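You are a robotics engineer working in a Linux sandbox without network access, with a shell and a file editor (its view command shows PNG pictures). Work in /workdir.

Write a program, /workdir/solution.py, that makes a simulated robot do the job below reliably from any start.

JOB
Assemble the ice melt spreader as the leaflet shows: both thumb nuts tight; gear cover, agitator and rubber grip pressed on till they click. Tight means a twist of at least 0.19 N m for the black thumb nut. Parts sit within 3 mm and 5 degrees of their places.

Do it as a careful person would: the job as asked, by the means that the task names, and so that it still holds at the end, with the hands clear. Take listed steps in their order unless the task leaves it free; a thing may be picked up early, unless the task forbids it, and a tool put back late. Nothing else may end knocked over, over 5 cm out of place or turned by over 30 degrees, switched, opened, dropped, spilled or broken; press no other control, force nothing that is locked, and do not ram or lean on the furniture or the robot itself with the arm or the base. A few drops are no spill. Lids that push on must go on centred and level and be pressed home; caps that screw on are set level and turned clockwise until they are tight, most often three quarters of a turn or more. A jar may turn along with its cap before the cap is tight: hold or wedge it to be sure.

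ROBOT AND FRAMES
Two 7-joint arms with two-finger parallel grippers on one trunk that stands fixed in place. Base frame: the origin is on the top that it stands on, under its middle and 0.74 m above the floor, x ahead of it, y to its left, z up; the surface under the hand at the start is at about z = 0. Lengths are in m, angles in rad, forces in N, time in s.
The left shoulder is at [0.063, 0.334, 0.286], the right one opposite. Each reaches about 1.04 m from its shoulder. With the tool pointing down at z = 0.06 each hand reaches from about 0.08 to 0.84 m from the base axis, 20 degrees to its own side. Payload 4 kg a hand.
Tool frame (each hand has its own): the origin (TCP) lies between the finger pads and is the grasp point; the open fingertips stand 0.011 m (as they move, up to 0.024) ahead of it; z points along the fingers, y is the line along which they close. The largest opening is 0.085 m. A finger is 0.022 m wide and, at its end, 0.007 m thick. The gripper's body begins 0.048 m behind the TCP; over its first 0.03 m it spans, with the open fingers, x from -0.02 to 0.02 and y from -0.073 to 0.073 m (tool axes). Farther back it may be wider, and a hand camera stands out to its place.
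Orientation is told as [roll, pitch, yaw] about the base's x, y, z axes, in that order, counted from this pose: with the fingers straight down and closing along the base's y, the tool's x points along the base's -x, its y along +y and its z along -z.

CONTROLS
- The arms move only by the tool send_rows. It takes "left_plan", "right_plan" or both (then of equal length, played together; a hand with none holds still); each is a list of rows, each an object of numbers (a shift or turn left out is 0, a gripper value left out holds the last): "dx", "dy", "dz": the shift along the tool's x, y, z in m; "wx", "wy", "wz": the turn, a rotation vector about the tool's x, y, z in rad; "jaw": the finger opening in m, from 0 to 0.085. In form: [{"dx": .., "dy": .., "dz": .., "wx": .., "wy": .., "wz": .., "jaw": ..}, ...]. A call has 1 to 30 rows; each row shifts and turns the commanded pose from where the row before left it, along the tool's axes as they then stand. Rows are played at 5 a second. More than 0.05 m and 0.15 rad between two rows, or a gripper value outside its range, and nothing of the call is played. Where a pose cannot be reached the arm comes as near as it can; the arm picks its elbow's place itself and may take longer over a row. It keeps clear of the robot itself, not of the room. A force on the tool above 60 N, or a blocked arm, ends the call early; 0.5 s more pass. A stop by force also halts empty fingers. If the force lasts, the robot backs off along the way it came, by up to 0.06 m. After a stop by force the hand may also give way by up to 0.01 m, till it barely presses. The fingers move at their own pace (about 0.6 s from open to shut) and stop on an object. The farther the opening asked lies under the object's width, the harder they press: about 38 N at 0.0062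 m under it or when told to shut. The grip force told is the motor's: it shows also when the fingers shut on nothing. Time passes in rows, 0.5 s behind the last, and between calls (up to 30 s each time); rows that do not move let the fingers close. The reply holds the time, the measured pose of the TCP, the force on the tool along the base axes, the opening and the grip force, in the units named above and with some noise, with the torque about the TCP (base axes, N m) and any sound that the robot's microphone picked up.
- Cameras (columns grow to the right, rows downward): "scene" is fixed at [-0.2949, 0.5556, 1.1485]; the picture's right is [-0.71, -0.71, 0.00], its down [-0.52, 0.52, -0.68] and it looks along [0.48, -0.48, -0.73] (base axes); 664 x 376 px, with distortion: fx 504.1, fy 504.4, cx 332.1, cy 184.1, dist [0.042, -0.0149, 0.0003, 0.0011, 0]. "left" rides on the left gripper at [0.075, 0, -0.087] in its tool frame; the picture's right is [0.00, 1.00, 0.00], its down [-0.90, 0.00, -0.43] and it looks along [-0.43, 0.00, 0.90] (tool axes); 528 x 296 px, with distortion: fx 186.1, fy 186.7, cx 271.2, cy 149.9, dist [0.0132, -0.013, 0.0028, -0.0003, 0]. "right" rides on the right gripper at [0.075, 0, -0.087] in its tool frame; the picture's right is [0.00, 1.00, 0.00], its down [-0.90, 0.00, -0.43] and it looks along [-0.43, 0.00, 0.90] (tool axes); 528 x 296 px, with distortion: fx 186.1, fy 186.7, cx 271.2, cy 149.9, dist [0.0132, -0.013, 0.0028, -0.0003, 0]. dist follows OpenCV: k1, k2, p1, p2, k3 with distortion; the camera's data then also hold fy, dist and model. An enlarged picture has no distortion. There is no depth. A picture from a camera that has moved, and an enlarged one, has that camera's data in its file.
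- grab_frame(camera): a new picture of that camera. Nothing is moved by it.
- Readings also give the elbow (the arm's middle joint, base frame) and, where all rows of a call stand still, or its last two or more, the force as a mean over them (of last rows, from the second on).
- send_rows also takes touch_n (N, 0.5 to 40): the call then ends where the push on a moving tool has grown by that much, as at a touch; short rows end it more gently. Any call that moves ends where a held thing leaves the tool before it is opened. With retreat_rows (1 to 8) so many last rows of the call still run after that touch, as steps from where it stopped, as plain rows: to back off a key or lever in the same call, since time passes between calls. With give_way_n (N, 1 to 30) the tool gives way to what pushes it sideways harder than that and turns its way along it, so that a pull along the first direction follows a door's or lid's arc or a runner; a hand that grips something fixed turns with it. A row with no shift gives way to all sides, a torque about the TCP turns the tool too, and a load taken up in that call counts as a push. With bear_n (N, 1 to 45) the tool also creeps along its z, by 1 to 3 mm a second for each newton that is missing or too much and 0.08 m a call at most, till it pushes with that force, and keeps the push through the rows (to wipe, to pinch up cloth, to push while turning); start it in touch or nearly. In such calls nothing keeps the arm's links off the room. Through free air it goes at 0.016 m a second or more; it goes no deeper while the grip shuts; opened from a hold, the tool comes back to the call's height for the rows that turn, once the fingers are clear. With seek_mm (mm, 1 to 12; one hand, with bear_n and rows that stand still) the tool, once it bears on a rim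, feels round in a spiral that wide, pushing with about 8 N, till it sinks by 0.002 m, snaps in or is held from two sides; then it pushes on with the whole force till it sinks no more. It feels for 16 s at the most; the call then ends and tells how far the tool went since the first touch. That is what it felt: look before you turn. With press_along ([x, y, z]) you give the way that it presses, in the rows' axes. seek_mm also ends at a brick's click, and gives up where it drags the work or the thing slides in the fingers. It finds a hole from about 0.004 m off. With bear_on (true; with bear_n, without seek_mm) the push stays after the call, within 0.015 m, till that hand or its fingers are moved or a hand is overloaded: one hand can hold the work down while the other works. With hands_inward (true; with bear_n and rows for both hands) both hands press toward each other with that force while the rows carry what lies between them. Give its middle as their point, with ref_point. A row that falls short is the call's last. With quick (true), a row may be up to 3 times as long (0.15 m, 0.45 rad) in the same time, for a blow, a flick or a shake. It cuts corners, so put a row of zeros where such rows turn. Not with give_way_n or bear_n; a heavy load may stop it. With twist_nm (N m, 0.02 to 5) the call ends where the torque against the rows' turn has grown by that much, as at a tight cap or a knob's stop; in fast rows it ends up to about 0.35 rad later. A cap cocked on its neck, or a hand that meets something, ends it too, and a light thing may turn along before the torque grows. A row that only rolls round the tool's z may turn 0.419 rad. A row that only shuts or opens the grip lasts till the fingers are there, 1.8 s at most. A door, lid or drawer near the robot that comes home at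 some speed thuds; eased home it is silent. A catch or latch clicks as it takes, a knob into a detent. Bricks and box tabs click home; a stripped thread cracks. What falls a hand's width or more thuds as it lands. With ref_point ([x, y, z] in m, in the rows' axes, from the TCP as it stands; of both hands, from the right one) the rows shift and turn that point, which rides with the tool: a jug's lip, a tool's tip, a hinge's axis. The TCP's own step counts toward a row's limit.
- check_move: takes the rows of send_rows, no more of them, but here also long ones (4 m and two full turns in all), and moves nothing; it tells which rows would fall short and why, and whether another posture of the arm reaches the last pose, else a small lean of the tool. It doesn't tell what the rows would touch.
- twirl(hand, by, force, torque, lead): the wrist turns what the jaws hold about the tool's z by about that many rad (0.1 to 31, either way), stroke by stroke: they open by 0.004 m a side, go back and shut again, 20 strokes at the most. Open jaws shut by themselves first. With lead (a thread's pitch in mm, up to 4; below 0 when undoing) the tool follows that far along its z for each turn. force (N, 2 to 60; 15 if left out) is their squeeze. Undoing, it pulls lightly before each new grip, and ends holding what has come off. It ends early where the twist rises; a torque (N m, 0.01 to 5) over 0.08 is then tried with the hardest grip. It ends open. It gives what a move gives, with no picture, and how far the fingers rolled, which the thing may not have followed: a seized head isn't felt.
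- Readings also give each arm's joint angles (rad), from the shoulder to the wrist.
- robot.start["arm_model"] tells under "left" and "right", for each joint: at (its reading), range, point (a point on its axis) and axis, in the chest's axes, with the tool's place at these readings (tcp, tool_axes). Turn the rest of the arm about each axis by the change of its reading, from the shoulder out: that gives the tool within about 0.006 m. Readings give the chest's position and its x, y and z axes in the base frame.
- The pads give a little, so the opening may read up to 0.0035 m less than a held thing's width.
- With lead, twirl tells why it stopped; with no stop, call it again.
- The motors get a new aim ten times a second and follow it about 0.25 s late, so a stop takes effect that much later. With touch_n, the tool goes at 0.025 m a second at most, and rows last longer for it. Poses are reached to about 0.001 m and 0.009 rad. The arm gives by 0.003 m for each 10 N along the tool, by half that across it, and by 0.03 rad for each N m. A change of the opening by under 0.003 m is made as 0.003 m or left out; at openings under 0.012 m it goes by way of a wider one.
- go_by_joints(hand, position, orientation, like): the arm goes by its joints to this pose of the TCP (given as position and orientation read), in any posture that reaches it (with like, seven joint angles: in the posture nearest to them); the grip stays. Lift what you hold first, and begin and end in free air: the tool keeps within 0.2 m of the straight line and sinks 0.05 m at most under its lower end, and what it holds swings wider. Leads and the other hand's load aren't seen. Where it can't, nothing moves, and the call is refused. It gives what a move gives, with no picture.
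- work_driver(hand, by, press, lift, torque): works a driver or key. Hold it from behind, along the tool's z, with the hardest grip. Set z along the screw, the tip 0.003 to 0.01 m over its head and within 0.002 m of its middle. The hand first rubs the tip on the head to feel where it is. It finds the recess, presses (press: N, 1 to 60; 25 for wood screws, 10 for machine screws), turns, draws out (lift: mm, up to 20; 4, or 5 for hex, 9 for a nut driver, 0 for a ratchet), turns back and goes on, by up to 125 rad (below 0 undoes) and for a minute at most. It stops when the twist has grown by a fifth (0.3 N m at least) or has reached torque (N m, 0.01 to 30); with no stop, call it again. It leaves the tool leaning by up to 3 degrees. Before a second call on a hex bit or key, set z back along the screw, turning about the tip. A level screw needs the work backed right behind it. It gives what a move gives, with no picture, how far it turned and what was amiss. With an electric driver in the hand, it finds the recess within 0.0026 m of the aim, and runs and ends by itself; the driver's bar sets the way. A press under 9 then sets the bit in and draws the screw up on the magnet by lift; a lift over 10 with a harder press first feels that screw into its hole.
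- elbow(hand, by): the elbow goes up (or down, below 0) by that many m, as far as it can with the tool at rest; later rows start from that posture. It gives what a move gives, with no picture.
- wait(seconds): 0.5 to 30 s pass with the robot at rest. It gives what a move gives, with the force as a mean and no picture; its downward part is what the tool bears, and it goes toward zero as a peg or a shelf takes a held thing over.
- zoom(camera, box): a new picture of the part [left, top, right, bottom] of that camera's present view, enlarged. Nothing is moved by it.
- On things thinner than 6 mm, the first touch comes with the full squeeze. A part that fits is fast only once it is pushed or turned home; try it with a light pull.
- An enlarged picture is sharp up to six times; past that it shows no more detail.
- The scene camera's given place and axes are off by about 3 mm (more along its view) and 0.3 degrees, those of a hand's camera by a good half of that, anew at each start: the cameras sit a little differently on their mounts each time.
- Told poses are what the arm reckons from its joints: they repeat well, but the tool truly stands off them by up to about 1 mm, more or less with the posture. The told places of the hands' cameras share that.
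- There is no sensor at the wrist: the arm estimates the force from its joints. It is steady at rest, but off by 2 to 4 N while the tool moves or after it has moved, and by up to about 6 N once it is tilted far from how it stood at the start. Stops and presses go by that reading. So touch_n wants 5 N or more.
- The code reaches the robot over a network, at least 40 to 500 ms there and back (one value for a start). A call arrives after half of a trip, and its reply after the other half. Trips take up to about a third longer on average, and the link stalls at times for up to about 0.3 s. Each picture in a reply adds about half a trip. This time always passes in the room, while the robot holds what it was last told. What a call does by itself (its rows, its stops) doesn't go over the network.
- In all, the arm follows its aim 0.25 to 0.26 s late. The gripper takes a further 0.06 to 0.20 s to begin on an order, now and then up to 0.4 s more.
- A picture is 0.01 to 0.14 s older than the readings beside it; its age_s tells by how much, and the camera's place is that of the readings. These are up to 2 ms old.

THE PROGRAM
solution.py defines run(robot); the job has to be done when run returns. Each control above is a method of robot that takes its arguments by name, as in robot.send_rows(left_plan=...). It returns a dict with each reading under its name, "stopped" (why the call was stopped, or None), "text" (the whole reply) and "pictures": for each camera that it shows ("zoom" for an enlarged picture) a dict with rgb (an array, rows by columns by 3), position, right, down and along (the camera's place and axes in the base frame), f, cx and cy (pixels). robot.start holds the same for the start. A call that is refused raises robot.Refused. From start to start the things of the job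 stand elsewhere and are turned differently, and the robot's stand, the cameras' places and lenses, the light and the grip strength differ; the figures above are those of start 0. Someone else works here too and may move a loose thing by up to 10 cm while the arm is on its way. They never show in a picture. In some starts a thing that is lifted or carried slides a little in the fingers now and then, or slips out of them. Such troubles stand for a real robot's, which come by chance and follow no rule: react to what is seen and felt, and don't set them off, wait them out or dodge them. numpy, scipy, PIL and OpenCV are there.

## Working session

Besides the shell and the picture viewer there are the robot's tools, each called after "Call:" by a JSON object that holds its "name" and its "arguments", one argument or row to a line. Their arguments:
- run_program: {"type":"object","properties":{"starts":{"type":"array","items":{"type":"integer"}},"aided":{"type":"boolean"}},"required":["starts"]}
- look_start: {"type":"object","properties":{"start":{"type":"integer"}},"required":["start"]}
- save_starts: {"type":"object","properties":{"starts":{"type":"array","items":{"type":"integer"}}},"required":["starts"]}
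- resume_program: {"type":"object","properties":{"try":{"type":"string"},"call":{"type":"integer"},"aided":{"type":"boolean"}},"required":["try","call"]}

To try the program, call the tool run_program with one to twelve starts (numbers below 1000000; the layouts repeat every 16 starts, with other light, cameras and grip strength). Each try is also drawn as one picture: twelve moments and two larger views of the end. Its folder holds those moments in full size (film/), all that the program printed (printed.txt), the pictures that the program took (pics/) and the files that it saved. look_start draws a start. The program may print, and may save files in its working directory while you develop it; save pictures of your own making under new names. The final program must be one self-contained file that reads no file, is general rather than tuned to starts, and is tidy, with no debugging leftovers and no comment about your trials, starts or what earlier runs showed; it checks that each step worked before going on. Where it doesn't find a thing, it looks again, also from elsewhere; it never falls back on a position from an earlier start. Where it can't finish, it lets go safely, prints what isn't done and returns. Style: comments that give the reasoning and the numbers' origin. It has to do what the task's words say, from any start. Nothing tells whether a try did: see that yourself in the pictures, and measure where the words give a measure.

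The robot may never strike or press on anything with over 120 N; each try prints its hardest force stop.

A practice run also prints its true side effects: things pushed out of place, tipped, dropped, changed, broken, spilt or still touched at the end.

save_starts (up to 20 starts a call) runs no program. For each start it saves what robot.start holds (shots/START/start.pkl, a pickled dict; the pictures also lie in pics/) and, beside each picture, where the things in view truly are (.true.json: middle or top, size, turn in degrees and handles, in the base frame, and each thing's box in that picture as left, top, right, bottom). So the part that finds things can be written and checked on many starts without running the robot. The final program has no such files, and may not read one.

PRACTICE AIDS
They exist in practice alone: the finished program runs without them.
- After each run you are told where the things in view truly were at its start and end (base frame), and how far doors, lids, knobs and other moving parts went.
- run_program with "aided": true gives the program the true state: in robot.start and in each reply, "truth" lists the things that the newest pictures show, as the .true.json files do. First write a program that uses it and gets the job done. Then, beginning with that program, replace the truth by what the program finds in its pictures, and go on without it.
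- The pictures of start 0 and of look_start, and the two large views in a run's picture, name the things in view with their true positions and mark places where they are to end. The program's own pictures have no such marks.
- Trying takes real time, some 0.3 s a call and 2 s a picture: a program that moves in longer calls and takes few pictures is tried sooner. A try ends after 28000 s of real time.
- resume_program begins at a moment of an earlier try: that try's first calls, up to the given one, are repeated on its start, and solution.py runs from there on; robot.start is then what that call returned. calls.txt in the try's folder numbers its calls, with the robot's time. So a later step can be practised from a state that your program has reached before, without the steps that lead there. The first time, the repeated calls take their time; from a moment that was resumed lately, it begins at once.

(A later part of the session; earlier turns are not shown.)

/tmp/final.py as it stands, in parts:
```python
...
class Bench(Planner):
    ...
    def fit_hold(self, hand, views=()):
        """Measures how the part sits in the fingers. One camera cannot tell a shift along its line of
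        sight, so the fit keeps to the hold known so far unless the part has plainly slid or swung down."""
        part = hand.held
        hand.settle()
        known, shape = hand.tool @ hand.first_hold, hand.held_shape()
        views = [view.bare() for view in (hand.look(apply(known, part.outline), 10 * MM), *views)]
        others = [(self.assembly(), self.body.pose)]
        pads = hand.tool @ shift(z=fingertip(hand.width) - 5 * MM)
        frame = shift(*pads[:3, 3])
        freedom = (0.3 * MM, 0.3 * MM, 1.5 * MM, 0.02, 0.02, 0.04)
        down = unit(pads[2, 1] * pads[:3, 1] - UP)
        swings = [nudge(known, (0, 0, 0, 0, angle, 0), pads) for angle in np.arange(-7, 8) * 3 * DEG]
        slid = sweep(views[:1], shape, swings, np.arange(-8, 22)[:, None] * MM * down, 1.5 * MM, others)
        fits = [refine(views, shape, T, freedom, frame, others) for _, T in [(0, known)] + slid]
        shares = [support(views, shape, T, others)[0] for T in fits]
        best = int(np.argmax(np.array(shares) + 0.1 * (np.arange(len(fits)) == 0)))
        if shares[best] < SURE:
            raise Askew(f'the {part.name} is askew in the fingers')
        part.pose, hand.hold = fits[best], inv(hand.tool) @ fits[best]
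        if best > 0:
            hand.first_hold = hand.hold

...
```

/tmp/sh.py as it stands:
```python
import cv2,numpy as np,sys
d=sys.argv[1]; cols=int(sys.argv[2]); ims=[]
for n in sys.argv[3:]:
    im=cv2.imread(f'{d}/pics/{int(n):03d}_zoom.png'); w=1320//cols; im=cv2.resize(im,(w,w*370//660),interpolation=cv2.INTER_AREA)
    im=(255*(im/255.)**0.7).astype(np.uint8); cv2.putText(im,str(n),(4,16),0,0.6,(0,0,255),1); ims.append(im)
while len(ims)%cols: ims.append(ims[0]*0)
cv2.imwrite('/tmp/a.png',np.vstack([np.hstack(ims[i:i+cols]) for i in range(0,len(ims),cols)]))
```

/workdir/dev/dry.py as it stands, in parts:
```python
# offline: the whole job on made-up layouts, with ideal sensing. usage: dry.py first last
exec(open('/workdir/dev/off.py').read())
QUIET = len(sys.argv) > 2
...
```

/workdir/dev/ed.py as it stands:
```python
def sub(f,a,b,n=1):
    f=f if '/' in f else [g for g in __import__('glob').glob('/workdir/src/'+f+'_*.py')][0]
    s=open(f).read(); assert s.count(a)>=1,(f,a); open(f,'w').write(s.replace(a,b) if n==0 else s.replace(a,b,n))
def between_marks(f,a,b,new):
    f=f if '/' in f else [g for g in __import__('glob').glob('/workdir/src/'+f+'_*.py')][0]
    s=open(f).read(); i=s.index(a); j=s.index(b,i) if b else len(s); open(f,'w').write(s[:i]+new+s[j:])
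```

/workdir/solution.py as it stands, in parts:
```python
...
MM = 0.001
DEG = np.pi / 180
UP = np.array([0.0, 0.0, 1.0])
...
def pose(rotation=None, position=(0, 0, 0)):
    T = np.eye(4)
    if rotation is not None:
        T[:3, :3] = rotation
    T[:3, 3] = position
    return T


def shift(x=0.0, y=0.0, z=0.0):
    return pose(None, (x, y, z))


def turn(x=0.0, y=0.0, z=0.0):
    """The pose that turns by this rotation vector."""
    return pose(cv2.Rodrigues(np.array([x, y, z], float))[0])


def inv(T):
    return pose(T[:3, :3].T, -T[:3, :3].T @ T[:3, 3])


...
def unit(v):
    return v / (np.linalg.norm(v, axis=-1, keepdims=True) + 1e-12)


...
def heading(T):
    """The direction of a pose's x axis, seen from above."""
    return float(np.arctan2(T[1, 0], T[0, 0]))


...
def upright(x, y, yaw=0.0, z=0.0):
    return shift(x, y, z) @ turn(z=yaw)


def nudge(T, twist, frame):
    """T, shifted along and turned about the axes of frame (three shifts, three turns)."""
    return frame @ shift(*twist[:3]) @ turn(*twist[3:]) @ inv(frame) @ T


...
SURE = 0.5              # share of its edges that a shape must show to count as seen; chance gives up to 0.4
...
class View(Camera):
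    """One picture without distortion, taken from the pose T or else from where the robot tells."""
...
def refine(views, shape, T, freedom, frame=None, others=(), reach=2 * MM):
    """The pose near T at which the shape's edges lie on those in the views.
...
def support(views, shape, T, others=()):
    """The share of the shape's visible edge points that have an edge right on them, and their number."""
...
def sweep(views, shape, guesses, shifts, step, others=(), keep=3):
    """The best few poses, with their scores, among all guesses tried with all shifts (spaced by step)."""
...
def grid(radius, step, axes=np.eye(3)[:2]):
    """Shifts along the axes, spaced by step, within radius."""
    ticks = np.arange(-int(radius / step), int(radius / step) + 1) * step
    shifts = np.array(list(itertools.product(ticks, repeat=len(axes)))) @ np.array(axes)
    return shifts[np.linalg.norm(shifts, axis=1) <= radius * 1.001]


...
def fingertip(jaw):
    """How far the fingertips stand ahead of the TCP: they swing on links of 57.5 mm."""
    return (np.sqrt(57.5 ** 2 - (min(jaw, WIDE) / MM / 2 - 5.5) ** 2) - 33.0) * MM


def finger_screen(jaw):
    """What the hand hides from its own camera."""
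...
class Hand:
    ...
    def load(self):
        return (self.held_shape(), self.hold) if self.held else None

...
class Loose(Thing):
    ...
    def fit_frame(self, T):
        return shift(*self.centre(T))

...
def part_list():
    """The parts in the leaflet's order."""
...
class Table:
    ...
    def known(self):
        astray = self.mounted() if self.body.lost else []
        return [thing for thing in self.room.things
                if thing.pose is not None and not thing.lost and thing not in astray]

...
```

Call:
{"name": "run_program", "arguments": {
  "starts": [431,432,433,434,435,436,437,438,439,440,441,442]
}}

```text
start 431: the program ran to its end; ended at 1693 s after 784 calls; force stops 0; side effects: none; picture: runs/106_start431/film.png
truly, at the start (base frame, m): spreader body middle [0.169, 0.162, 0.061], turned 121.0 degrees; gear spindle middle [0.404, 0.359, 0.064], turned -91.0 degrees; gear crank middle [0.274, -0.107, 0.025], turned 106.0 degrees; spinner disc middle [0.202, 0.586, 0.011], turned 117.0 degrees; hopper deck middle [0.471, 0.49, 0.009], turned -84.0 degrees; flow disc middle [0.368, 0.214, 0.01], turned -112.0 degrees; hopper middle [0.343, -0.313, 0.04], turned -72.0 degrees; lump sieve middle [0.062, -0.153, 0.012], turned -90.0 degrees; gear cover middle [0.177, 0.338, 0.018], turned 88.0 degrees; black thumb nut middle [0.224, 0.008, 0.008], turned -38.0 degrees; black thumb nut middle [0.204, 0.443, 0.008], turned 111.0 degrees; agitator middle [0.301, 0.109, 0.009], turned 124.0 degrees; rubber grip middle [0.31, -0.013, 0.015], turned 0.0 degrees; crank rest middle [0.41, -0.047, 0.027], turned -90.0 degrees; spreader leaflet middle [0.572, 0.15, 0.133], turned -92.0 degrees; spindle holder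 middle [0.404, 0.359, 0.008], turned -91.0 degrees
truly, at the end (base frame, m): spreader body middle [0.169, 0.161, 0.061], turned 170.0 degrees; gear crank middle [0.085, 0.176, 0.038], turned 170.0 degrees; spinner disc middle [0.144, 0.166, 0.097], turned -9.0 degrees; hopper deck middle [0.144, 0.165, 0.118], turned 170.0 degrees; flow disc middle [0.143, 0.166, 0.123], turned 168.0 degrees; hopper middle [0.144, 0.165, 0.154], turned -177.0 degrees; lump sieve middle [0.144, 0.164, 0.184], turned -70.0 degrees; gear cover middle [0.137, 0.167, 0.068], turned 170.0 degrees; black thumb nut middle [0.202, 0.196, 0.121], turned 22.0 degrees; black thumb nut middle [0.086, 0.135, 0.121], turned -132.0 degrees; agitator middle [0.144, 0.165, 0.142], turned 169.0 degrees; rubber grip middle [0.246, 0.148, 0.073], turned 4.0 degrees; spindle holder middle [0.404, 0.36, 0.008], turned -91.0 degrees; crank rest middle [0.41, -0.047, 0.027], turned -90.0 degrees
Mishap: the hopper deck has slipped out.
The spreader is assembled.

start 432: the program ran to its end; ended at 1871 s after 860 calls; force stops 0; side effects: none; picture: runs/106_start432/film.png
truly, at the start (base frame, m): spreader body middle [0.309, -0.196, 0.061], turned -92.0 degrees; gear spindle middle [0.467, -0.07, 0.064], turned -58.0 degrees; gear crank middle [0.263, -0.377, 0.025], turned 137.0 degrees; spinner disc middle [0.167, 0.142, 0.011], turned 95.0 degrees; hopper deck middle [0.501, 0.118, 0.009], turned 27.0 degrees; flow disc middle [0.347, -0.012, 0.01], turned 160.0 degrees; hopper middle [0.523, -0.592, 0.04], turned 112.0 degrees; lump sieve middle [0.305, -0.511, 0.012], turned -122.0 degrees; gear cover middle [0.242, 0.029, 0.018], turned 12.0 degrees; black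 thumb nut middle [0.502, -0.167, 0.008], turned 109.0 degrees; black thumb nut middle [0.139, -0.34, 0.008], turned -110.0 degrees; agitator middle [0.432, -0.142, 0.009], turned -160.0 degrees; rubber grip middle [0.216, -0.149, 0.015], turned -89.0 degrees; crank rest middle [0.46, -0.397, 0.027], turned -90.0 degrees; spindle holder middle [0.467, -0.07, 0.008], turned -58.0 degrees; spreader leaflet middle [0.633, -0.212, 0.133], turned -90.0 degrees
truly, at the end (base frame, m): spreader body middle [0.309, -0.197, 0.061], turned -94.0 degrees; gear spindle middle [0.307, -0.222, 0.084], turned -95.0 degrees; gear crank middle [0.303, -0.282, 0.038], turned -94.0 degrees; spinner disc middle [0.308, -0.223, 0.097], turned -4.0 degrees; hopper deck middle [0.307, -0.222, 0.118], turned -95.0 degrees; flow disc middle [0.308, -0.223, 0.123], turned -94.0 degrees; hopper middle [0.308, -0.223, 0.154], turned -43.0 degrees; lump sieve middle [0.308, -0.223, 0.184], turned -64.0 degrees; gear cover middle [0.307, -0.23, 0.068], turned -94.0 degrees; black thumb nut middle [0.271, -0.168, 0.121], turned -164.0 degrees; black thumb nut middle [0.343, -0.278, 0.121], turned -152.0 degrees; agitator middle [0.307, -0.223, 0.142], turned 85.0 degrees; rubber grip middle [0.315, -0.119, 0.073], turned 42.0 degrees; spindle holder middle [0.468, -0.07, 0.008], turned -58.0 degrees; crank rest middle [0.46, -0.397, 0.027], turned -90.0 degrees; spreader leaflet middle [0.633, -0.212, 0.133], turned -90.0 degrees
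Mishap: the gear crank has slipped out.
Mishap: the spinner disc is turned.
The spreader is assembled.

start 433: the program ran to its end; ended at 1473 s after 698 calls; force stops 0; side effects: none; picture: runs/106_start433/film.png
truly, at the start (base frame, m): spreader body middle [0.43, -0.114, 0.061], turned 8.0 degrees; gear spindle middle [0.377, 0.18, 0.064], turned -91.0 degrees; gear crank middle [0.511, -0.264, 0.038], turned -86.0 degrees; spinner disc middle [0.336, 0.417, 0.011], turned -147.0 degrees; hopper deck middle [0.522, 0.261, 0.009], turned -8.0 degrees; flow disc middle [0.397, 0.038, 0.01], turned -37.0 degrees; hopper middle [0.571, -0.444, 0.04], turned -81.0 degrees; lump sieve middle [0.304, -0.509, 0.012], turned -154.0 degrees; gear cover middle [0.163, -0.013, 0.018], turned -54.0 degrees; black thumb nut middle [0.306, -0.009, 0.008], turned -158.0 degrees; black thumb nut middle [0.142, 0.163, 0.008], turned -104.0 degrees; agitator middle [0.222, -0.186, 0.009], turned 98.0 degrees; rubber grip middle [0.383, -0.334, 0.015], turned 41.0 degrees; crank rest middle [0.51, -0.251, 0.027], turned -86.0 degrees; spindle holder middle [0.377, 0.18, 0.008], turned -91.0 degrees; spreader leaflet middle [0.666, -0.036, 0.133], turned -91.0 degrees
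truly, at the end (base frame, m): spreader body middle [0.43, -0.115, 0.061], turned 6.0 degrees; gear spindle middle [0.456, -0.112, 0.084], turned 96.0 degrees; gear crank middle [0.515, -0.105, 0.038], turned 6.0 degrees; spinner disc middle [0.456, -0.112, 0.097], turned 7.0 degrees; hopper deck middle [0.456, -0.112, 0.118], turned -174.0 degrees; flow disc middle [0.456, -0.112, 0.123], turned -172.0 degrees; hopper middle [0.456, -0.112, 0.154], turned 71.0 degrees; lump sieve middle [0.456, -0.111, 0.184], turned 6.0 degrees; gear cover middle [0.463, -0.111, 0.068], turned 6.0 degrees; black thumb nut middle [0.408, -0.157, 0.121], turned 170.0 degrees; black thumb nut middle [0.503, -0.067, 0.121], turned 156.0 degrees; agitator middle [0.456, -0.112, 0.142], turned 6.0 degrees; rubber grip middle [0.353, -0.123, 0.073], turned -173.0 degrees; spreader leaflet middle [0.666, -0.036, 0.133], turned -91.0 degrees; crank rest middle [0.51, -0.251, 0.027], turned -86.0 degrees; spindle holder middle [0.377, 0.18, 0.008], turned -91.0 degrees
Mishap: the spreader body is not where it was.
Mishap: the black thumb nut is not where it was.
The spreader is assembled.

start 434: the program ran to its end; ended at 1368 s after 661 calls; force stops 0; side effects: none; picture: runs/106_start434/film.png
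truly, at the start (base frame, m): spreader body middle [0.373, -0.178, 0.061], turned 136.0 degrees; gear spindle middle [0.338, 0.029, 0.064], turned -47.0 degrees; gear crank middle [0.445, -0.347, 0.025], turned 31.0 degrees; spinner disc middle [0.071, 0.172, 0.011], turned -86.0 degrees; hopper deck middle [0.218, 0.238, 0.009], turned 158.0 degrees; flow disc middle [0.075, -0.097, 0.01], turned -39.0 degrees; hopper middle [0.688, -0.429, 0.04], turned 83.0 degrees; lump sieve middle [0.49, -0.629, 0.012], turned 161.0 degrees; gear cover middle [0.217, -0.021, 0.018], turned 88.0 degrees; black thumb nut middle [0.099, -0.189, 0.008], turned 57.0 degrees; black thumb nut middle [0.142, -0.063, 0.008], turned 25.0 degrees; agitator middle [0.369, -0.409, 0.009], turned -137.0 degrees; rubber grip middle [0.219, -0.361, 0.015], turned 9.0 degrees; spreader leaflet middle [0.526, 0.064, 0.133], turned -47.0 degrees; spindle holder middle [0.338, 0.029, 0.008], turned -47.0 degrees; crank rest middle [0.606, -0.238, 0.027], turned -45.0 degrees
truly, at the end (base frame, m): spreader body middle [0.369, -0.175, 0.061], turned 134.0 degrees; gear spindle middle [0.351, -0.156, 0.084], turned 133.0 degrees; gear crank middle [0.31, -0.112, 0.038], turned 134.0 degrees; spinner disc middle [0.351, -0.156, 0.097], turned 43.0 degrees; hopper deck middle [0.351, -0.155, 0.118], turned -47.0 degrees; flow disc middle [0.351, -0.156, 0.123], turned -46.0 degrees; hopper middle [0.352, -0.156, 0.154], turned -55.0 degrees; lump sieve middle [0.352, -0.155, 0.184], turned 43.0 degrees; gear cover middle [0.346, -0.151, 0.068], turned 134.0 degrees; black thumb nut middle [0.416, -0.166, 0.121], turned -174.0 degrees; black thumb nut middle [0.286, -0.146, 0.121], turned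 -67.0 degrees; agitator middle [0.351, -0.156, 0.142], turned -46.0 degrees; rubber grip middle [0.423, -0.231, 0.073], turned -64.0 degrees; spindle holder middle [0.337, 0.03, 0.008], turned -47.0 degrees; spreader leaflet middle [0.526, 0.064, 0.133], turned -47.0 degrees; crank rest middle [0.606, -0.238, 0.027], turned -45.0 degrees
Mishap: the flow disc is turned.
The spreader is assembled.

start 435: the program ran to its end; ended at 1447 s after 739 calls; force stops 0; side effects: none; picture: runs/106_start435/film.png
truly, at the start (base frame, m): spreader body middle [0.379, 0.228, 0.061], turned 114.0 degrees; gear spindle middle [0.451, 0.389, 0.064], turned -85.0 degrees; gear crank middle [0.385, -0.115, 0.025], turned 107.0 degrees; spinner disc middle [0.228, 0.533, 0.011], turned 73.0 degrees; hopper deck middle [0.403, 0.622, 0.009], turned 61.0 degrees; flow disc middle [0.299, 0.38, 0.01], turned -178.0 degrees; hopper middle [0.623, -0.199, 0.04], turned -109.0 degrees; lump sieve middle [0.221, -0.289, 0.012], turned -26.0 degrees; gear cover middle [0.149, 0.178, 0.018], turned 155.0 degrees; black thumb nut middle [0.152, -0.002, 0.008], turned 133.0 degrees; black thumb nut middle [0.211, 0.319, 0.008], turned 116.0 degrees; agitator middle [0.519, 0.053, 0.009], turned 11.0 degrees; rubber grip middle [0.481, -0.264, 0.015], turned -5.0 degrees; crank rest middle [0.51, -0.047, 0.027], turned -90.0 degrees; spindle holder middle [0.451, 0.389, 0.008], turned -85.0 degrees; spreader leaflet middle [0.671, 0.138, 0.133], turned -90.0 degrees
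truly, at the end (base frame, m): spreader body middle [0.381, 0.227, 0.061], turned 89.0 degrees; gear spindle middle [0.381, 0.253, 0.084], turned -121.0 degrees; gear crank middle [0.383, 0.312, 0.038], turned 88.0 degrees; spinner disc middle [0.382, 0.253, 0.097], turned -2.0 degrees; hopper deck middle [0.382, 0.253, 0.118], turned -91.0 degrees; flow disc middle [0.382, 0.252, 0.123], turned 89.0 degrees; hopper middle [0.382, 0.253, 0.154], turned -66.0 degrees; lump sieve middle [0.381, 0.253, 0.184], turned -152.0 degrees; gear cover middle [0.381, 0.26, 0.068], turned 88.0 degrees; black thumb nut middle [0.343, 0.306, 0.121], turned 131.0 degrees; black thumb nut middle [0.42, 0.2, 0.121], turned 119.0 degrees; agitator middle [0.381, 0.253, 0.142], turned 89.0 degrees; rubber grip middle [0.379, 0.149, 0.073], turned -61.0 degrees; spindle holder middle [0.451, 0.389, 0.008], turned -85.0 degrees; spreader leaflet middle [0.671, 0.138, 0.133], turned -90.0 degrees; crank rest middle [0.51, -0.047, 0.027], turned -90.0 degrees
Mishap: the gear cover is not where it was.
Mishap: the spinner disc is turned.
The spreader is assembled.

start 436: the program ran to its end; ended at 1735 s after 738 calls; force stops 0; side effects: none; picture: runs/106_start436/film.png
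truly, at the start (base frame, m): spreader body middle [0.238, -0.208, 0.061], turned -72.0 degrees; gear spindle middle [0.33, -0.027, 0.064], turned -62.0 degrees; gear crank middle [0.302, -0.45, 0.025], turned -95.0 degrees; spinner disc middle [0.184, 0.219, 0.011], turned -11.0 degrees; hopper deck middle [0.561, 0.274, 0.009], turned 30.0 degrees; flow disc middle [0.428, -0.103, 0.01], turned 106.0 degrees; hopper middle [0.551, -0.564, 0.04], turned -131.0 degrees; lump sieve middle [0.073, -0.501, 0.012], turned -97.0 degrees; gear cover middle [0.16, 0.045, 0.018], turned 141.0 degrees; black thumb nut middle [0.287, 0.097, 0.008], turned 122.0 degrees; black thumb nut middle [0.196, -0.06, 0.008], turned -76.0 degrees; rubber grip middle [0.179, -0.372, 0.015], turned -7.0 degrees; spreader leaflet middle [0.618, -0.143, 0.133], turned -86.0 degrees; crank rest middle [0.46, -0.297, 0.027], turned -90.0 degrees; spindle holder middle [0.33, -0.027, 0.008], turned -62.0 degrees
truly, at the end (base frame, m): spreader body middle [0.239, -0.207, 0.061], turned -76.0 degrees; gear spindle middle [0.245, -0.232, 0.084], turned 104.0 degrees; gear crank middle [0.26, -0.29, 0.038], turned -76.0 degrees; spinner disc middle [0.245, -0.232, 0.097], turned 14.0 degrees; hopper deck middle [0.245, -0.232, 0.118], turned -76.0 degrees; flow disc middle [0.245, -0.232, 0.123], turned 105.0 degrees; hopper middle [0.246, -0.232, 0.154], turned 111.0 degrees; lump sieve middle [0.246, -0.232, 0.184], turned 14.0 degrees; gear cover middle [0.247, -0.239, 0.068], turned -76.0 degrees; black thumb nut middle [0.194, -0.191, 0.121], turned 102.0 degrees; black thumb nut middle [0.296, -0.273, 0.121], turned 13.0 degrees; agitator middle [0.245, -0.232, 0.142], turned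 103.0 degrees; rubber grip middle [0.22, -0.131, 0.073], turned 29.0 degrees; crank rest middle [0.46, -0.297, 0.027], turned -90.0 degrees; spindle holder middle [0.33, -0.026, 0.008], turned -62.0 degrees; spreader leaflet middle [0.618, -0.143, 0.133], turned -86.0 degrees
The spreader is assembled.

start 437: the program ran to its end; ended at 1647 s after 700 calls; force stops 0; side effects: none; picture: runs/106_start437/film.png
truly, at the start (base frame, m): spreader body middle [0.435, -0.201, 0.061], turned -7.0 degrees; gear spindle middle [0.418, -0.022, 0.064], turned -97.0 degrees; gear crank middle [0.28, -0.361, 0.025], turned 149.0 degrees; spinner disc middle [0.144, 0.155, 0.011], turned 155.0 degrees; hopper deck middle [0.544, 0.219, 0.009], turned 157.0 degrees; flow disc middle [0.531, 0.076, 0.01], turned -96.0 degrees; hopper middle [0.532, -0.491, 0.04], turned -143.0 degrees; lump sieve middle [0.22, -0.561, 0.012], turned 21.0 degrees; gear cover middle [0.228, -0.222, 0.018], turned -151.0 degrees; black thumb nut middle [0.306, -0.067, 0.008], turned 127.0 degrees; black thumb nut middle [0.384, -0.354, 0.008], turned -28.0 degrees; agitator middle [0.399, -0.522, 0.009], turned -8.0 degrees; rubber grip middle [0.133, -0.103, 0.015], turned 7.0 degrees; spreader leaflet middle [0.682, -0.164, 0.133], turned -90.0 degrees; spindle holder middle [0.418, -0.022, 0.008], turned -97.0 degrees; crank rest middle [0.51, -0.347, 0.027], turned -90.0 degrees
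truly, at the end (base frame, m): spreader body middle [0.435, -0.199, 0.061], turned -32.0 degrees; spinner disc middle [0.457, -0.213, 0.097], turned -122.0 degrees; hopper deck middle [0.457, -0.214, 0.118], turned -32.0 degrees; flow disc middle [0.457, -0.213, 0.123], turned -33.0 degrees; hopper middle [0.457, -0.213, 0.154], turned -153.0 degrees; lump sieve middle [0.457, -0.213, 0.184], turned 178.0 degrees; gear cover middle [0.463, -0.217, 0.068], turned -32.0 degrees; black thumb nut middle [0.392, -0.219, 0.121], turned 140.0 degrees; agitator middle [0.457, -0.213, 0.142], turned 148.0 degrees; rubber grip middle [0.369, -0.158, 0.073], turned -180.0 degrees; spreader leaflet middle [0.682, -0.164, 0.133], turned -90.0 degrees; spindle holder middle [0.418, -0.022, 0.008], turned -97.0 degrees
The spreader is assembled.

start 438: the program ran to its end; ended at 1758 s after 762 calls; force stops 0; side effects: none; picture: runs/106_start438/film.png
truly, at the start (base frame, m): spreader body middle [0.341, 0.303, 0.061], turned -4.0 degrees; gear spindle middle [0.477, 0.43, 0.064], turned -100.0 degrees; gear crank middle [0.593, -0.037, 0.025], turned 82.0 degrees; spinner disc middle [0.301, 0.458, 0.011], turned 40.0 degrees; hopper deck middle [0.479, 0.574, 0.009], turned -114.0 degrees; flow disc middle [0.178, 0.39, 0.01], turned -130.0 degrees; hopper middle [0.559, -0.173, 0.04], turned -86.0 degrees; lump sieve middle [0.145, 0.028, 0.012], turned 26.0 degrees; gear cover middle [0.131, 0.547, 0.018], turned -100.0 degrees; black thumb nut middle [0.354, 0.102, 0.008], turned -63.0 degrees; black thumb nut middle [0.439, 0.16, 0.008], turned -57.0 degrees; agitator middle [0.283, 0.164, 0.009], turned 55.0 degrees; rubber grip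 middle [0.41, -0.008, 0.015], turned 111.0 degrees; crank rest middle [0.51, 0.053, 0.027], turned -90.0 degrees; spindle holder middle [0.477, 0.43, 0.008], turned -100.0 degrees; spreader leaflet middle [0.661, 0.266, 0.133], turned -88.0 degrees
truly, at the end (base frame, m): spreader body middle [0.343, 0.304, 0.061], turned -7.0 degrees; gear spindle middle [0.369, 0.301, 0.084], turned -126.0 degrees; gear crank middle [0.428, 0.294, 0.038], turned -6.0 degrees; spinner disc middle [0.369, 0.301, 0.097], turned -7.0 degrees; hopper deck middle [0.369, 0.301, 0.118], turned 173.0 degrees; flow disc middle [0.369, 0.301, 0.123], turned 172.0 degrees; hopper middle [0.369, 0.301, 0.154], turned 132.0 degrees; lump sieve middle [0.369, 0.301, 0.184], turned 113.0 degrees; gear cover middle [0.376, 0.3, 0.068], turned -7.0 degrees; black thumb nut middle [0.425, 0.335, 0.121], turned 57.0 degrees; black thumb nut middle [0.313, 0.268, 0.121], turned -79.0 degrees; agitator middle [0.369, 0.301, 0.142], turned -9.0 degrees; rubber grip middle [0.266, 0.314, 0.073], turned -143.0 degrees; spindle holder middle [0.477, 0.43, 0.008], turned -100.0 degrees; spreader leaflet middle [0.661, 0.266, 0.133], turned -88.0 degrees; crank rest middle [0.51, 0.053, 0.027], turned -90.0 degrees
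Mishap: the right arm finds no free way.
The spreader is assembled.

start 439: the program ran to its end; ended at 1525 s after 725 calls; force stops 0; side effects: none; picture: runs/106_start439/film.png
truly, at the start (base frame, m): spreader body middle [0.368, -0.236, 0.061], turned 46.0 degrees; gear spindle middle [0.31, 0.03, 0.064], turned -46.0 degrees; gear crank middle [0.481, -0.384, 0.025], turned 32.0 degrees; spinner disc middle [0.071, 0.079, 0.011], turned 46.0 degrees; hopper deck middle [0.16, 0.234, 0.009], turned 84.0 degrees; flow disc middle [0.214, 0.003, 0.01], turned -92.0 degrees; hopper middle [0.701, -0.313, 0.04], turned -144.0 degrees; lump sieve middle [0.419, -0.518, 0.012], turned -164.0 degrees; gear cover middle [0.128, -0.053, 0.018], turned 142.0 degrees; black thumb nut middle [0.428, -0.305, 0.008], turned 22.0 degrees; black thumb nut middle [0.167, -0.287, 0.008], turned -32.0 degrees; agitator middle [0.347, -0.056, 0.009], turned 58.0 degrees; rubber grip middle [0.235, -0.207, 0.015], turned 100.0 degrees; spreader leaflet middle [0.507, 0.081, 0.133], turned -50.0 degrees; crank rest middle [0.535, -0.168, 0.027], turned -45.0 degrees; spindle holder middle [0.31, 0.03, 0.008], turned -46.0 degrees
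truly, at the end (base frame, m): spreader body middle [0.367, -0.234, 0.061], turned 42.0 degrees; gear spindle middle [0.386, -0.217, 0.084], turned -77.0 degrees; gear crank middle [0.431, -0.177, 0.038], turned 42.0 degrees; spinner disc middle [0.387, -0.217, 0.097], turned 41.0 degrees; hopper deck middle [0.386, -0.217, 0.118], turned -138.0 degrees; flow disc middle [0.387, -0.217, 0.123], turned -139.0 degrees; hopper middle [0.387, -0.217, 0.154], turned 48.0 degrees; lump sieve middle [0.387, -0.217, 0.184], turned -107.0 degrees; gear cover middle [0.391, -0.212, 0.068], turned 42.0 degrees; black thumb nut middle [0.374, -0.281, 0.121], turned 29.0 degrees; black thumb nut middle [0.398, -0.152, 0.121], turned -69.0 degrees; agitator middle [0.387, -0.217, 0.142], turned 42.0 degrees; rubber grip middle [0.309, -0.287, 0.073], turned -93.0 degrees; crank rest middle [0.535, -0.168, 0.027], turned -45.0 degrees; spreader leaflet middle [0.507, 0.081, 0.133], turned -50.0 degrees; spindle holder middle [0.31, 0.03, 0.008], turned -46.0 degrees
The spreader is assembled.

start 440: the program ran to its end; ended at 1412 s after 693 calls; force stops 0; side effects: none; picture: runs/106_start440/film.png
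truly, at the start (base frame, m): spreader body middle [0.4, -0.126, 0.061], turned 60.0 degrees; gear spindle middle [0.259, 0.079, 0.064], turned -11.0 degrees; gear crank middle [0.652, -0.151, 0.038], turned -42.0 degrees; spinner disc middle [0.214, -0.038, 0.011], turned 120.0 degrees; hopper deck middle [0.228, 0.262, 0.009], turned -122.0 degrees; flow disc middle [0.189, -0.16, 0.01], turned -36.0 degrees; hopper middle [0.53, -0.308, 0.04], turned 169.0 degrees; lump sieve middle [0.237, -0.413, 0.012], turned 33.0 degrees; gear cover middle [0.211, -0.259, 0.018], turned -144.0 degrees; black thumb nut middle [0.169, 0.046, 0.008], turned 26.0 degrees; black thumb nut middle [0.347, 0.039, 0.008], turned -102.0 degrees; agitator middle [0.477, -0.429, 0.009], turned -39.0 degrees; rubber grip middle [0.793, -0.18, 0.015], turned -105.0 degrees; spreader leaflet middle [0.53, 0.138, 0.133], turned -45.0 degrees; spindle holder middle [0.259, 0.079, 0.008], turned -11.0 degrees; crank rest middle [0.642, -0.142, 0.027], turned -42.0 degrees
truly, at the end (base frame, m): spreader body middle [0.396, -0.123, 0.061], turned 60.0 degrees; gear spindle middle [0.409, -0.1, 0.084], turned -29.0 degrees; gear crank middle [0.438, -0.048, 0.038], turned 60.0 degrees; spinner disc middle [0.41, -0.1, 0.097], turned -29.0 degrees; hopper deck middle [0.409, -0.1, 0.118], turned 60.0 degrees; flow disc middle [0.41, -0.1, 0.123], turned -120.0 degrees; hopper middle [0.409, -0.101, 0.154], turned -175.0 degrees; lump sieve middle [0.41, -0.101, 0.184], turned 60.0 degrees; gear cover middle [0.413, -0.094, 0.068], turned 61.0 degrees; black thumb nut middle [0.4, -0.035, 0.121], turned 6.0 degrees; black thumb nut middle [0.418, -0.165, 0.121], turned -109.0 degrees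; agitator middle [0.409, -0.1, 0.142], turned 61.0 degrees; rubber grip middle [0.358, -0.19, 0.073], turned -60.0 degrees; spreader leaflet middle [0.53, 0.138, 0.133], turned -45.0 degrees; spindle holder middle [0.259, 0.079, 0.008], turned -11.0 degrees; crank rest middle [0.642, -0.142, 0.027], turned -41.0 degrees
Mishap: the flow disc is turned.
The spreader is assembled.

start 441: the program ran to its end; ended at 1643 s after 785 calls; force stops 0; side effects: none; picture: runs/106_start441/film.png
truly, at the start (base frame, m): spreader body middle [0.353, -0.068, 0.061], turned 4.0 degrees; gear spindle middle [0.465, 0.05, 0.064], turned -124.0 degrees; gear crank middle [0.324, -0.373, 0.025], turned -153.0 degrees; spinner disc middle [0.235, 0.106, 0.011], turned -106.0 degrees; hopper deck middle [0.535, 0.25, 0.009], turned -144.0 degrees; flow disc middle [0.369, 0.186, 0.01], turned 39.0 degrees; hopper middle [0.542, -0.5, 0.04], turned -125.0 degrees; lump sieve middle [0.192, -0.513, 0.012], turned -13.0 degrees; gear cover middle [0.177, -0.13, 0.018], turned 79.0 degrees; black thumb nut middle [0.527, -0.076, 0.008], turned 162.0 degrees; black thumb nut middle [0.485, -0.17, 0.008], turned 38.0 degrees; agitator middle [0.459, -0.241, 0.009], turned -176.0 degrees; rubber grip middle [0.284, -0.17, 0.015], turned 2.0 degrees; spindle holder middle [0.465, 0.05, 0.008], turned -124.0 degrees; crank rest middle [0.51, -0.297, 0.027], turned -90.0 degrees; spreader leaflet middle [0.674, -0.1, 0.133], turned -90.0 degrees
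truly, at the end (base frame, m): spreader body middle [0.354, -0.065, 0.061], turned 2.0 degrees; gear crank middle [0.44, -0.062, 0.038], turned 2.0 degrees; spinner disc middle [0.38, -0.064, 0.097], turned -86.0 degrees; hopper deck middle [0.38, -0.065, 0.118], turned 2.0 degrees; flow disc middle [0.38, -0.064, 0.123], turned -178.0 degrees; hopper middle [0.38, -0.064, 0.154], turned 0.0 degrees; lump sieve middle [0.38, -0.064, 0.184], turned 31.0 degrees; gear cover middle [0.387, -0.064, 0.068], turned 2.0 degrees; black thumb nut middle [0.43, -0.023, 0.121], turned 120.0 degrees; black thumb nut middle [0.329, -0.106, 0.121], turned 81.0 degrees; agitator middle [0.38, -0.064, 0.142], turned -177.0 degrees; rubber grip middle [0.276, -0.068, 0.073], turned -179.0 degrees; spindle holder middle [0.465, 0.05, 0.008], turned -124.0 degrees; spreader leaflet middle [0.674, -0.1, 0.133], turned -90.0 degrees; crank rest middle [0.51, -0.297, 0.027], turned -90.0 degrees
Mishap: the spinner disc is turned.
Mishap: the flow disc is turned.
Mishap: the lump sieve has slipped out.
Mishap: the lump sieve is turned.
The spreader is assembled.

start 442: the program ran to its end; ended at 1634 s after 812 calls; force stops 0; side effects: none; picture: runs/106_start442/film.png
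truly, at the start (base frame, m): spreader body middle [0.4, -0.168, 0.061], turned -109.0 degrees; gear spindle middle [0.503, 0.039, 0.064], turned -86.0 degrees; gear crank middle [0.199, -0.24, 0.025], turned 175.0 degrees; spinner disc middle [0.221, 0.18, 0.011], turned 71.0 degrees; hopper deck middle [0.406, 0.196, 0.009], turned 63.0 degrees; flow disc middle [0.229, -0.009, 0.01], turned 118.0 degrees; hopper middle [0.634, -0.573, 0.04], turned 59.0 degrees; lump sieve middle [0.36, -0.553, 0.012], turned 31.0 degrees; gear cover middle [0.402, 0.003, 0.018], turned 26.0 degrees; black thumb nut middle [0.374, -0.342, 0.008], turned -139.0 degrees; black thumb nut middle [0.181, -0.164, 0.008], turned 174.0 degrees; agitator middle [0.241, -0.37, 0.009], turned 122.0 degrees; rubber grip middle [0.475, -0.227, 0.015], turned 14.0 degrees; spreader leaflet middle [0.663, -0.104, 0.133], turned -90.0 degrees; spindle holder middle [0.503, 0.039, 0.008], turned -86.0 degrees; crank rest middle [0.51, -0.347, 0.027], turned -90.0 degrees
truly, at the end (base frame, m): spreader body middle [0.402, -0.169, 0.061], turned -113.0 degrees; gear spindle middle [0.392, -0.193, 0.084], turned 49.0 degrees; gear crank middle [0.369, -0.248, 0.038], turned -113.0 degrees; spinner disc middle [0.392, -0.192, 0.097], turned 156.0 degrees; hopper deck middle [0.392, -0.193, 0.118], turned -113.0 degrees; flow disc middle [0.393, -0.193, 0.123], turned 67.0 degrees; hopper middle [0.392, -0.193, 0.154], turned -67.0 degrees; lump sieve middle [0.393, -0.192, 0.184], turned 97.0 degrees; gear cover middle [0.389, -0.199, 0.068], turned -113.0 degrees; black thumb nut middle [0.409, -0.256, 0.121], turned 136.0 degrees; agitator middle [0.392, -0.193, 0.142], turned 66.0 degrees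; crank rest middle [0.51, -0.347, 0.027], turned -90.0 degrees; spreader leaflet middle [0.663, -0.104, 0.133], turned -90.0 degrees; spindle holder middle [0.503, 0.039, 0.008], turned -86.0 degrees
Mishap: the agitator is turned.
The spreader is assembled.
```

```bash
cd /workdir && ls runs/106_start442/pics/*.png | xargs -n1 basename | sed 's/_zoom.png//' | tail -72 | tr '\n' ' '; grep -n twirl runs/106_start442/calls.txt | tail -1;  ls runs/106_start437/pics/*.png | xargs -n1 basename | sed 's/_zoom.png//' | tail -52 | tr '\n' ' '
```

```text
607 608 619 621 623 626 632 633 634 636 637 646 647 657 659 662 665 671 672 673 675 676 686 687 696 698 701 704 711 712 719 721 723 726 734 735 736 738 739 744 745 746 761 762 763 776 777 778 792 793 801 803 805 808 814 815 816 818 819 830 831 837 839 841 844 851 852 853 855 856 867 868 522:522 1179.8 s twirl
577 583 584 585 588 589 597 598 603 605 607 610 617 618 619 622 623 636 637 645 647 649 652 660 661 662 664 665 681 682 688 690 692 695 704 705 706 708 709 718 719 726 728 731 734 742 743 744 746 747 755 756 
```

```bash
cd /workdir && python3 /tmp/sh.py runs/106_start442 4 632 646 665 671 675 676 686 687 704 711 734 792 814 830 867 851 && cp /tmp/a.png /tmp/b.png && python3 /tmp/sh.py runs/106_start437 3 584 597 618 636 661 681; sed -n '625,660p' runs/106_start442/calls.txt | awk '{printf "%s %s %s | ", $1,$2,$4}'
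```

```text
625 1332.7 send_rows | 626 1333.7 wait | 627 1333.8 zoom | 628 1333.9 zoom | 629 1336.5 send_rows | 630 1338.2 send_rows | 631 1341.5 go_by_joints | 632 1344.3 go_by_joints | 633 1346.8 go_by_joints | 634 1349.3 go_by_joints | 635 1351.0 send_rows | 636 1352.1 wait | 637 1352.2 zoom | 638 1355.8 send_rows | 639 1355.9 zoom | 640 1359.2 send_rows | 641 1359.3 zoom | 642 1361.2 send_rows | 643 1362.3 wait | 644 1362.4 zoom | 645 1363.8 send_rows | 646 1365.2 send_rows | 647 1366.5 send_rows | 648 1367.7 send_rows | 649 1368.7 send_rows | 650 1369.8 wait | 651 1369.9 zoom | 652 1370.0 zoom | 653 1372.8 send_rows | 654 1379.2 go_by_joints | 655 1385.3 go_by_joints | 656 1386.4 go_by_joints | 657 1387.8 send_rows | 658 1388.9 wait | 659 1389.0 zoom | 660 1392.7 send_rows | 
```

View /tmp/b.png

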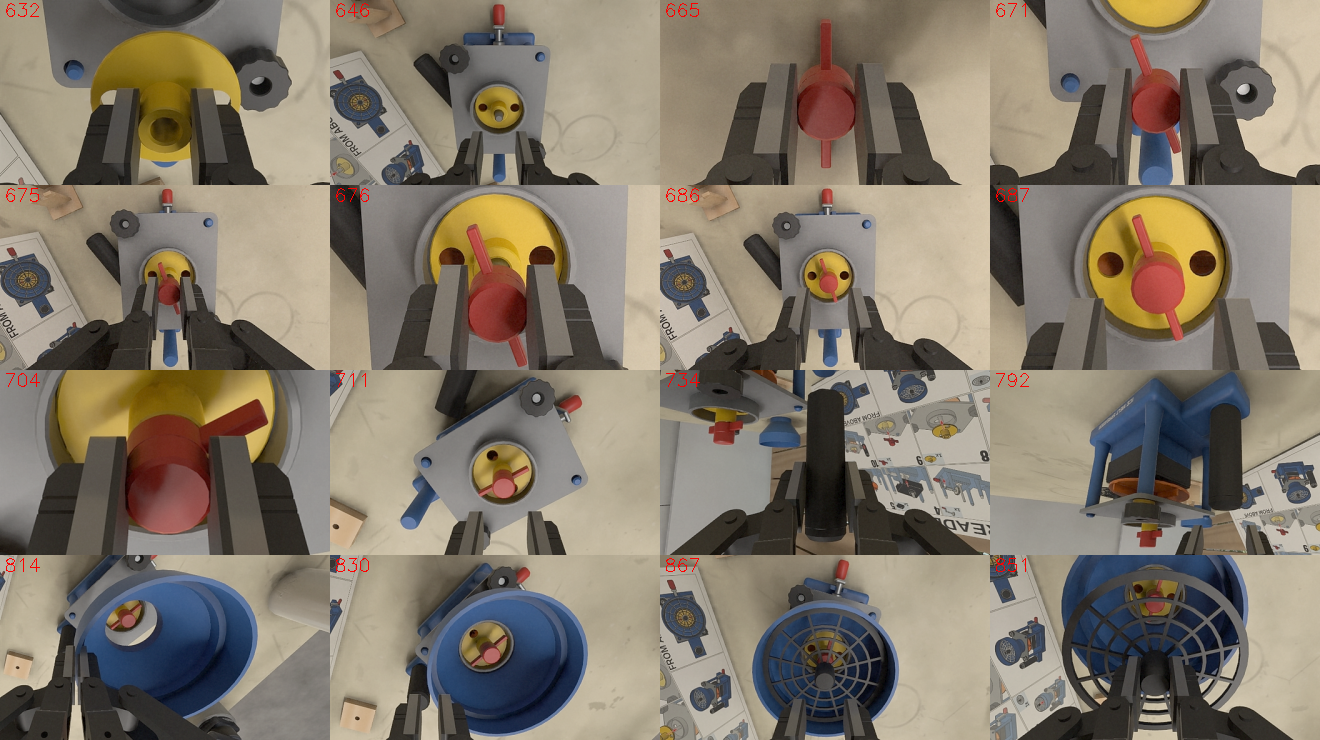

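View /tmp/a.png

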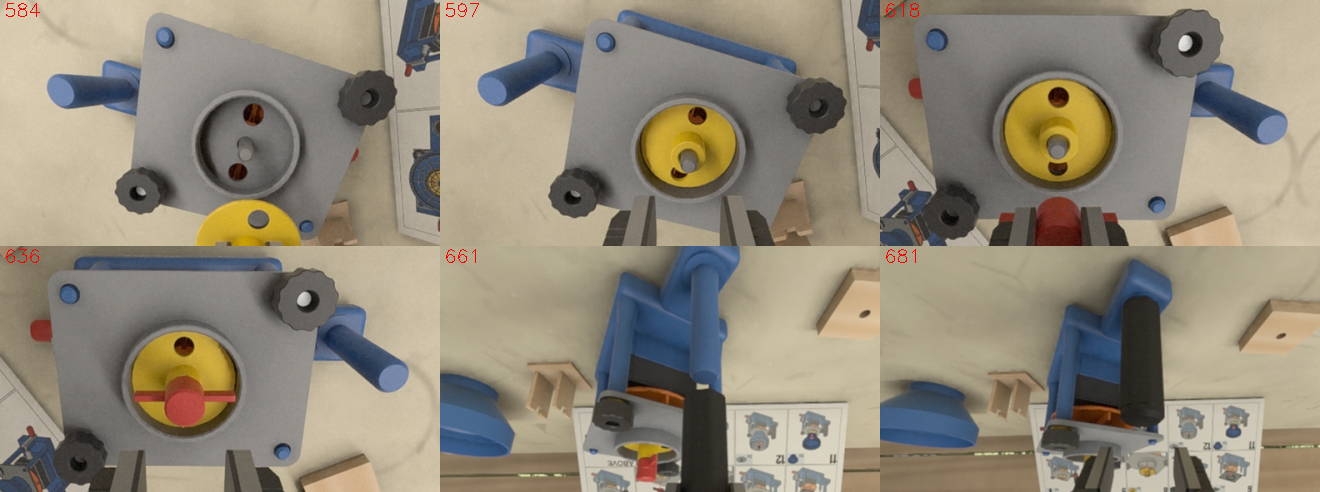

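```bash
cd /workdir && cat > /tmp/ms.py <<'E'
import json,sys,time
exec(open('/workdir/solution.py').read())
ag=part_list()[8]
MOUNT=pose(Rotation.from_matrix(np.array([[0,1,0],[-0.9,0,-0.43],[-0.43,0,0.9]]).T).as_matrix(),(0.075,0,-0.087))
def V(d,n):
    p=json.load(open(f'{d}/pics/{n:03d}_zoom.json')); p['rgb']=cv2.imread(f'{d}/pics/{n:03d}_zoom.png')[:,:,::-1]; v=View(p)
    v.tool=v.pose@inv(MOUNT); v.screens=[(finger_screen(0.016),v.tool)]; return v
def test(d,a,b):
    v=V(d,a); c=v.tool[:3,3]
    G=[upright(c[0],c[1],h*DEG) for h in range(0,180,4)]
    g=sweep([v],ag.shape,G,grid(6*MM,1*MM),1*MM,(),1)[0][1]
    T=refine([v],ag.shape,g,(MM,MM,.5*MM,.01,.01,.05),ag.fit_frame(g)); hold=inv(v.tool)@T
    print(d[-3:],'take',round(support([v],ag.shape,T)[0],2),end=' ')
    w=V(d,b); known=w.tool@hold; views=[w]; shape=ag.shape
    pads=w.tool@shift(z=fingertip(0.016)-5*MM); frame=shift(*pads[:3,3]); freedom=(0.3*MM,0.3*MM,1.5*MM,0.02,0.02,0.04)
    down=unit(pads[2,1]*pads[:3,1]-UP)
    for extra in (0,1):
        swings=[nudge(known,(0,0,0,0,angle,0),pads) for angle in np.arange(-7,8)*3*DEG]
        swings+=[known@turn(z=angle) for angle in np.arange(-10,11)*3*DEG if extra]
        slid=sweep(views,shape,swings,np.arange(-8,22)[:,None]*MM*down,1.5*MM,())
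        fits=[refine(views,shape,T,freedom,frame,()) for _,T in [(0,known)]+slid]
        print('|',[(round(support(views,shape,T)[0],2),round(heading(inv(known)@T)/DEG),np.round((inv(known)@T)[:3,3]/MM,1).tolist()) for T in fits[:2]],end=' ')
    print()
test('/workdir/runs/106_start442',665,671)
test('/workdir/runs/106_start437',610,617)
test('/workdir/runs/102_start410',623,629)
test('/workdir/runs/103_start419',672,678)
print(SURE)
E
python3 /tmp/ms.py
```

```text
442 take 0.95 | [(np.float64(0.66), 1, [0.3, -0.0, -0.0]), (np.float64(0.68), 1, [-0.2, -0.0, 1.7])] | [(np.float64(0.66), 1, [0.3, -0.0, -0.0]), (np.float64(0.95), 20, [-0.4, 0.2, 1.8])] 
437 take 0.92 | [(np.float64(0.88), 0, [-0.0, -0.3, 0.6]), (np.float64(1.0), 0, [-0.1, -0.6, 0.6])] | [(np.float64(0.88), 0, [-0.0, -0.3, 0.6]), (np.float64(1.0), 0, [-0.1, -0.6, 0.6])] 
410 take 0.94 | [(np.float64(1.0), 0, [0.1, 0.1, 0.1]), (np.float64(1.0), 0, [0.1, 0.1, 0.1])] | [(np.float64(1.0), 0, [0.1, 0.1, 0.1]), (np.float64(1.0), 0, [0.1, 0.1, 0.1])] 
419 take 0.88 | [(np.float64(0.98), 0, [-0.6, -0.2, -0.3]), (np.float64(0.98), 0, [-0.6, -0.2, -0.3])] | [(np.float64(0.98), 0, [-0.6, -0.2, -0.3]), (np.float64(0.98), 0, [-0.6, -0.2, -0.3])] 
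0.5
```

```bash
cd /workdir && python3 - <<'E'
import sys
sys.path.insert(0,'/workdir/dev')
from ed import *
sub('i',"""        swings = [nudge(known, (0, 0, 0, 0, angle, 0), pads) for angle in np.arange(-7, 8) * 3 * DEG]
""","""        swings = [nudge(known, (0, 0, 0, 0, angle, 0), pads) for angle in np.arange(-7, 8) * 3 * DEG]
        # Once it has clicked, the agitator turns only with the spindle, so a roll of its hub has to be seen now.
        if isinstance(part, Agitator):
            swings += [known @ turn(z=angle) for angle in np.arange(-12, 13) * 3 * DEG]
""")
E
python3 dev/final.py && diff bak/solution_v6.py solution.py; rm -rf bak/src_v7; cp -r src bak/src_v7; cp solution.py bak/solution_v7.py; md5sum solution.py
```

```text
undefined set()
unused set()
attributes never read set()
  in twin unused set() {'T'}
  in usable unused set() {'hold'}
  in misses unused set() {'T'}
  in squeezed unused set() {'direction', 'width'}
  in asides unused set() {'guide'}
  in asides unused set() {'guide'}
2739 lines; 0 over 120
2309a2310,2312
>         # Once it has clicked, the agitator turns only with the spindle, so a roll of its hub has to be seen now.
>         if isinstance(part, Agitator):
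>             swings += [known @ turn(z=angle) for angle in np.arange(-12, 13) * 3 * DEG]
f9fc8017cab233fe6bd174ec694b59ce  solution.py
```

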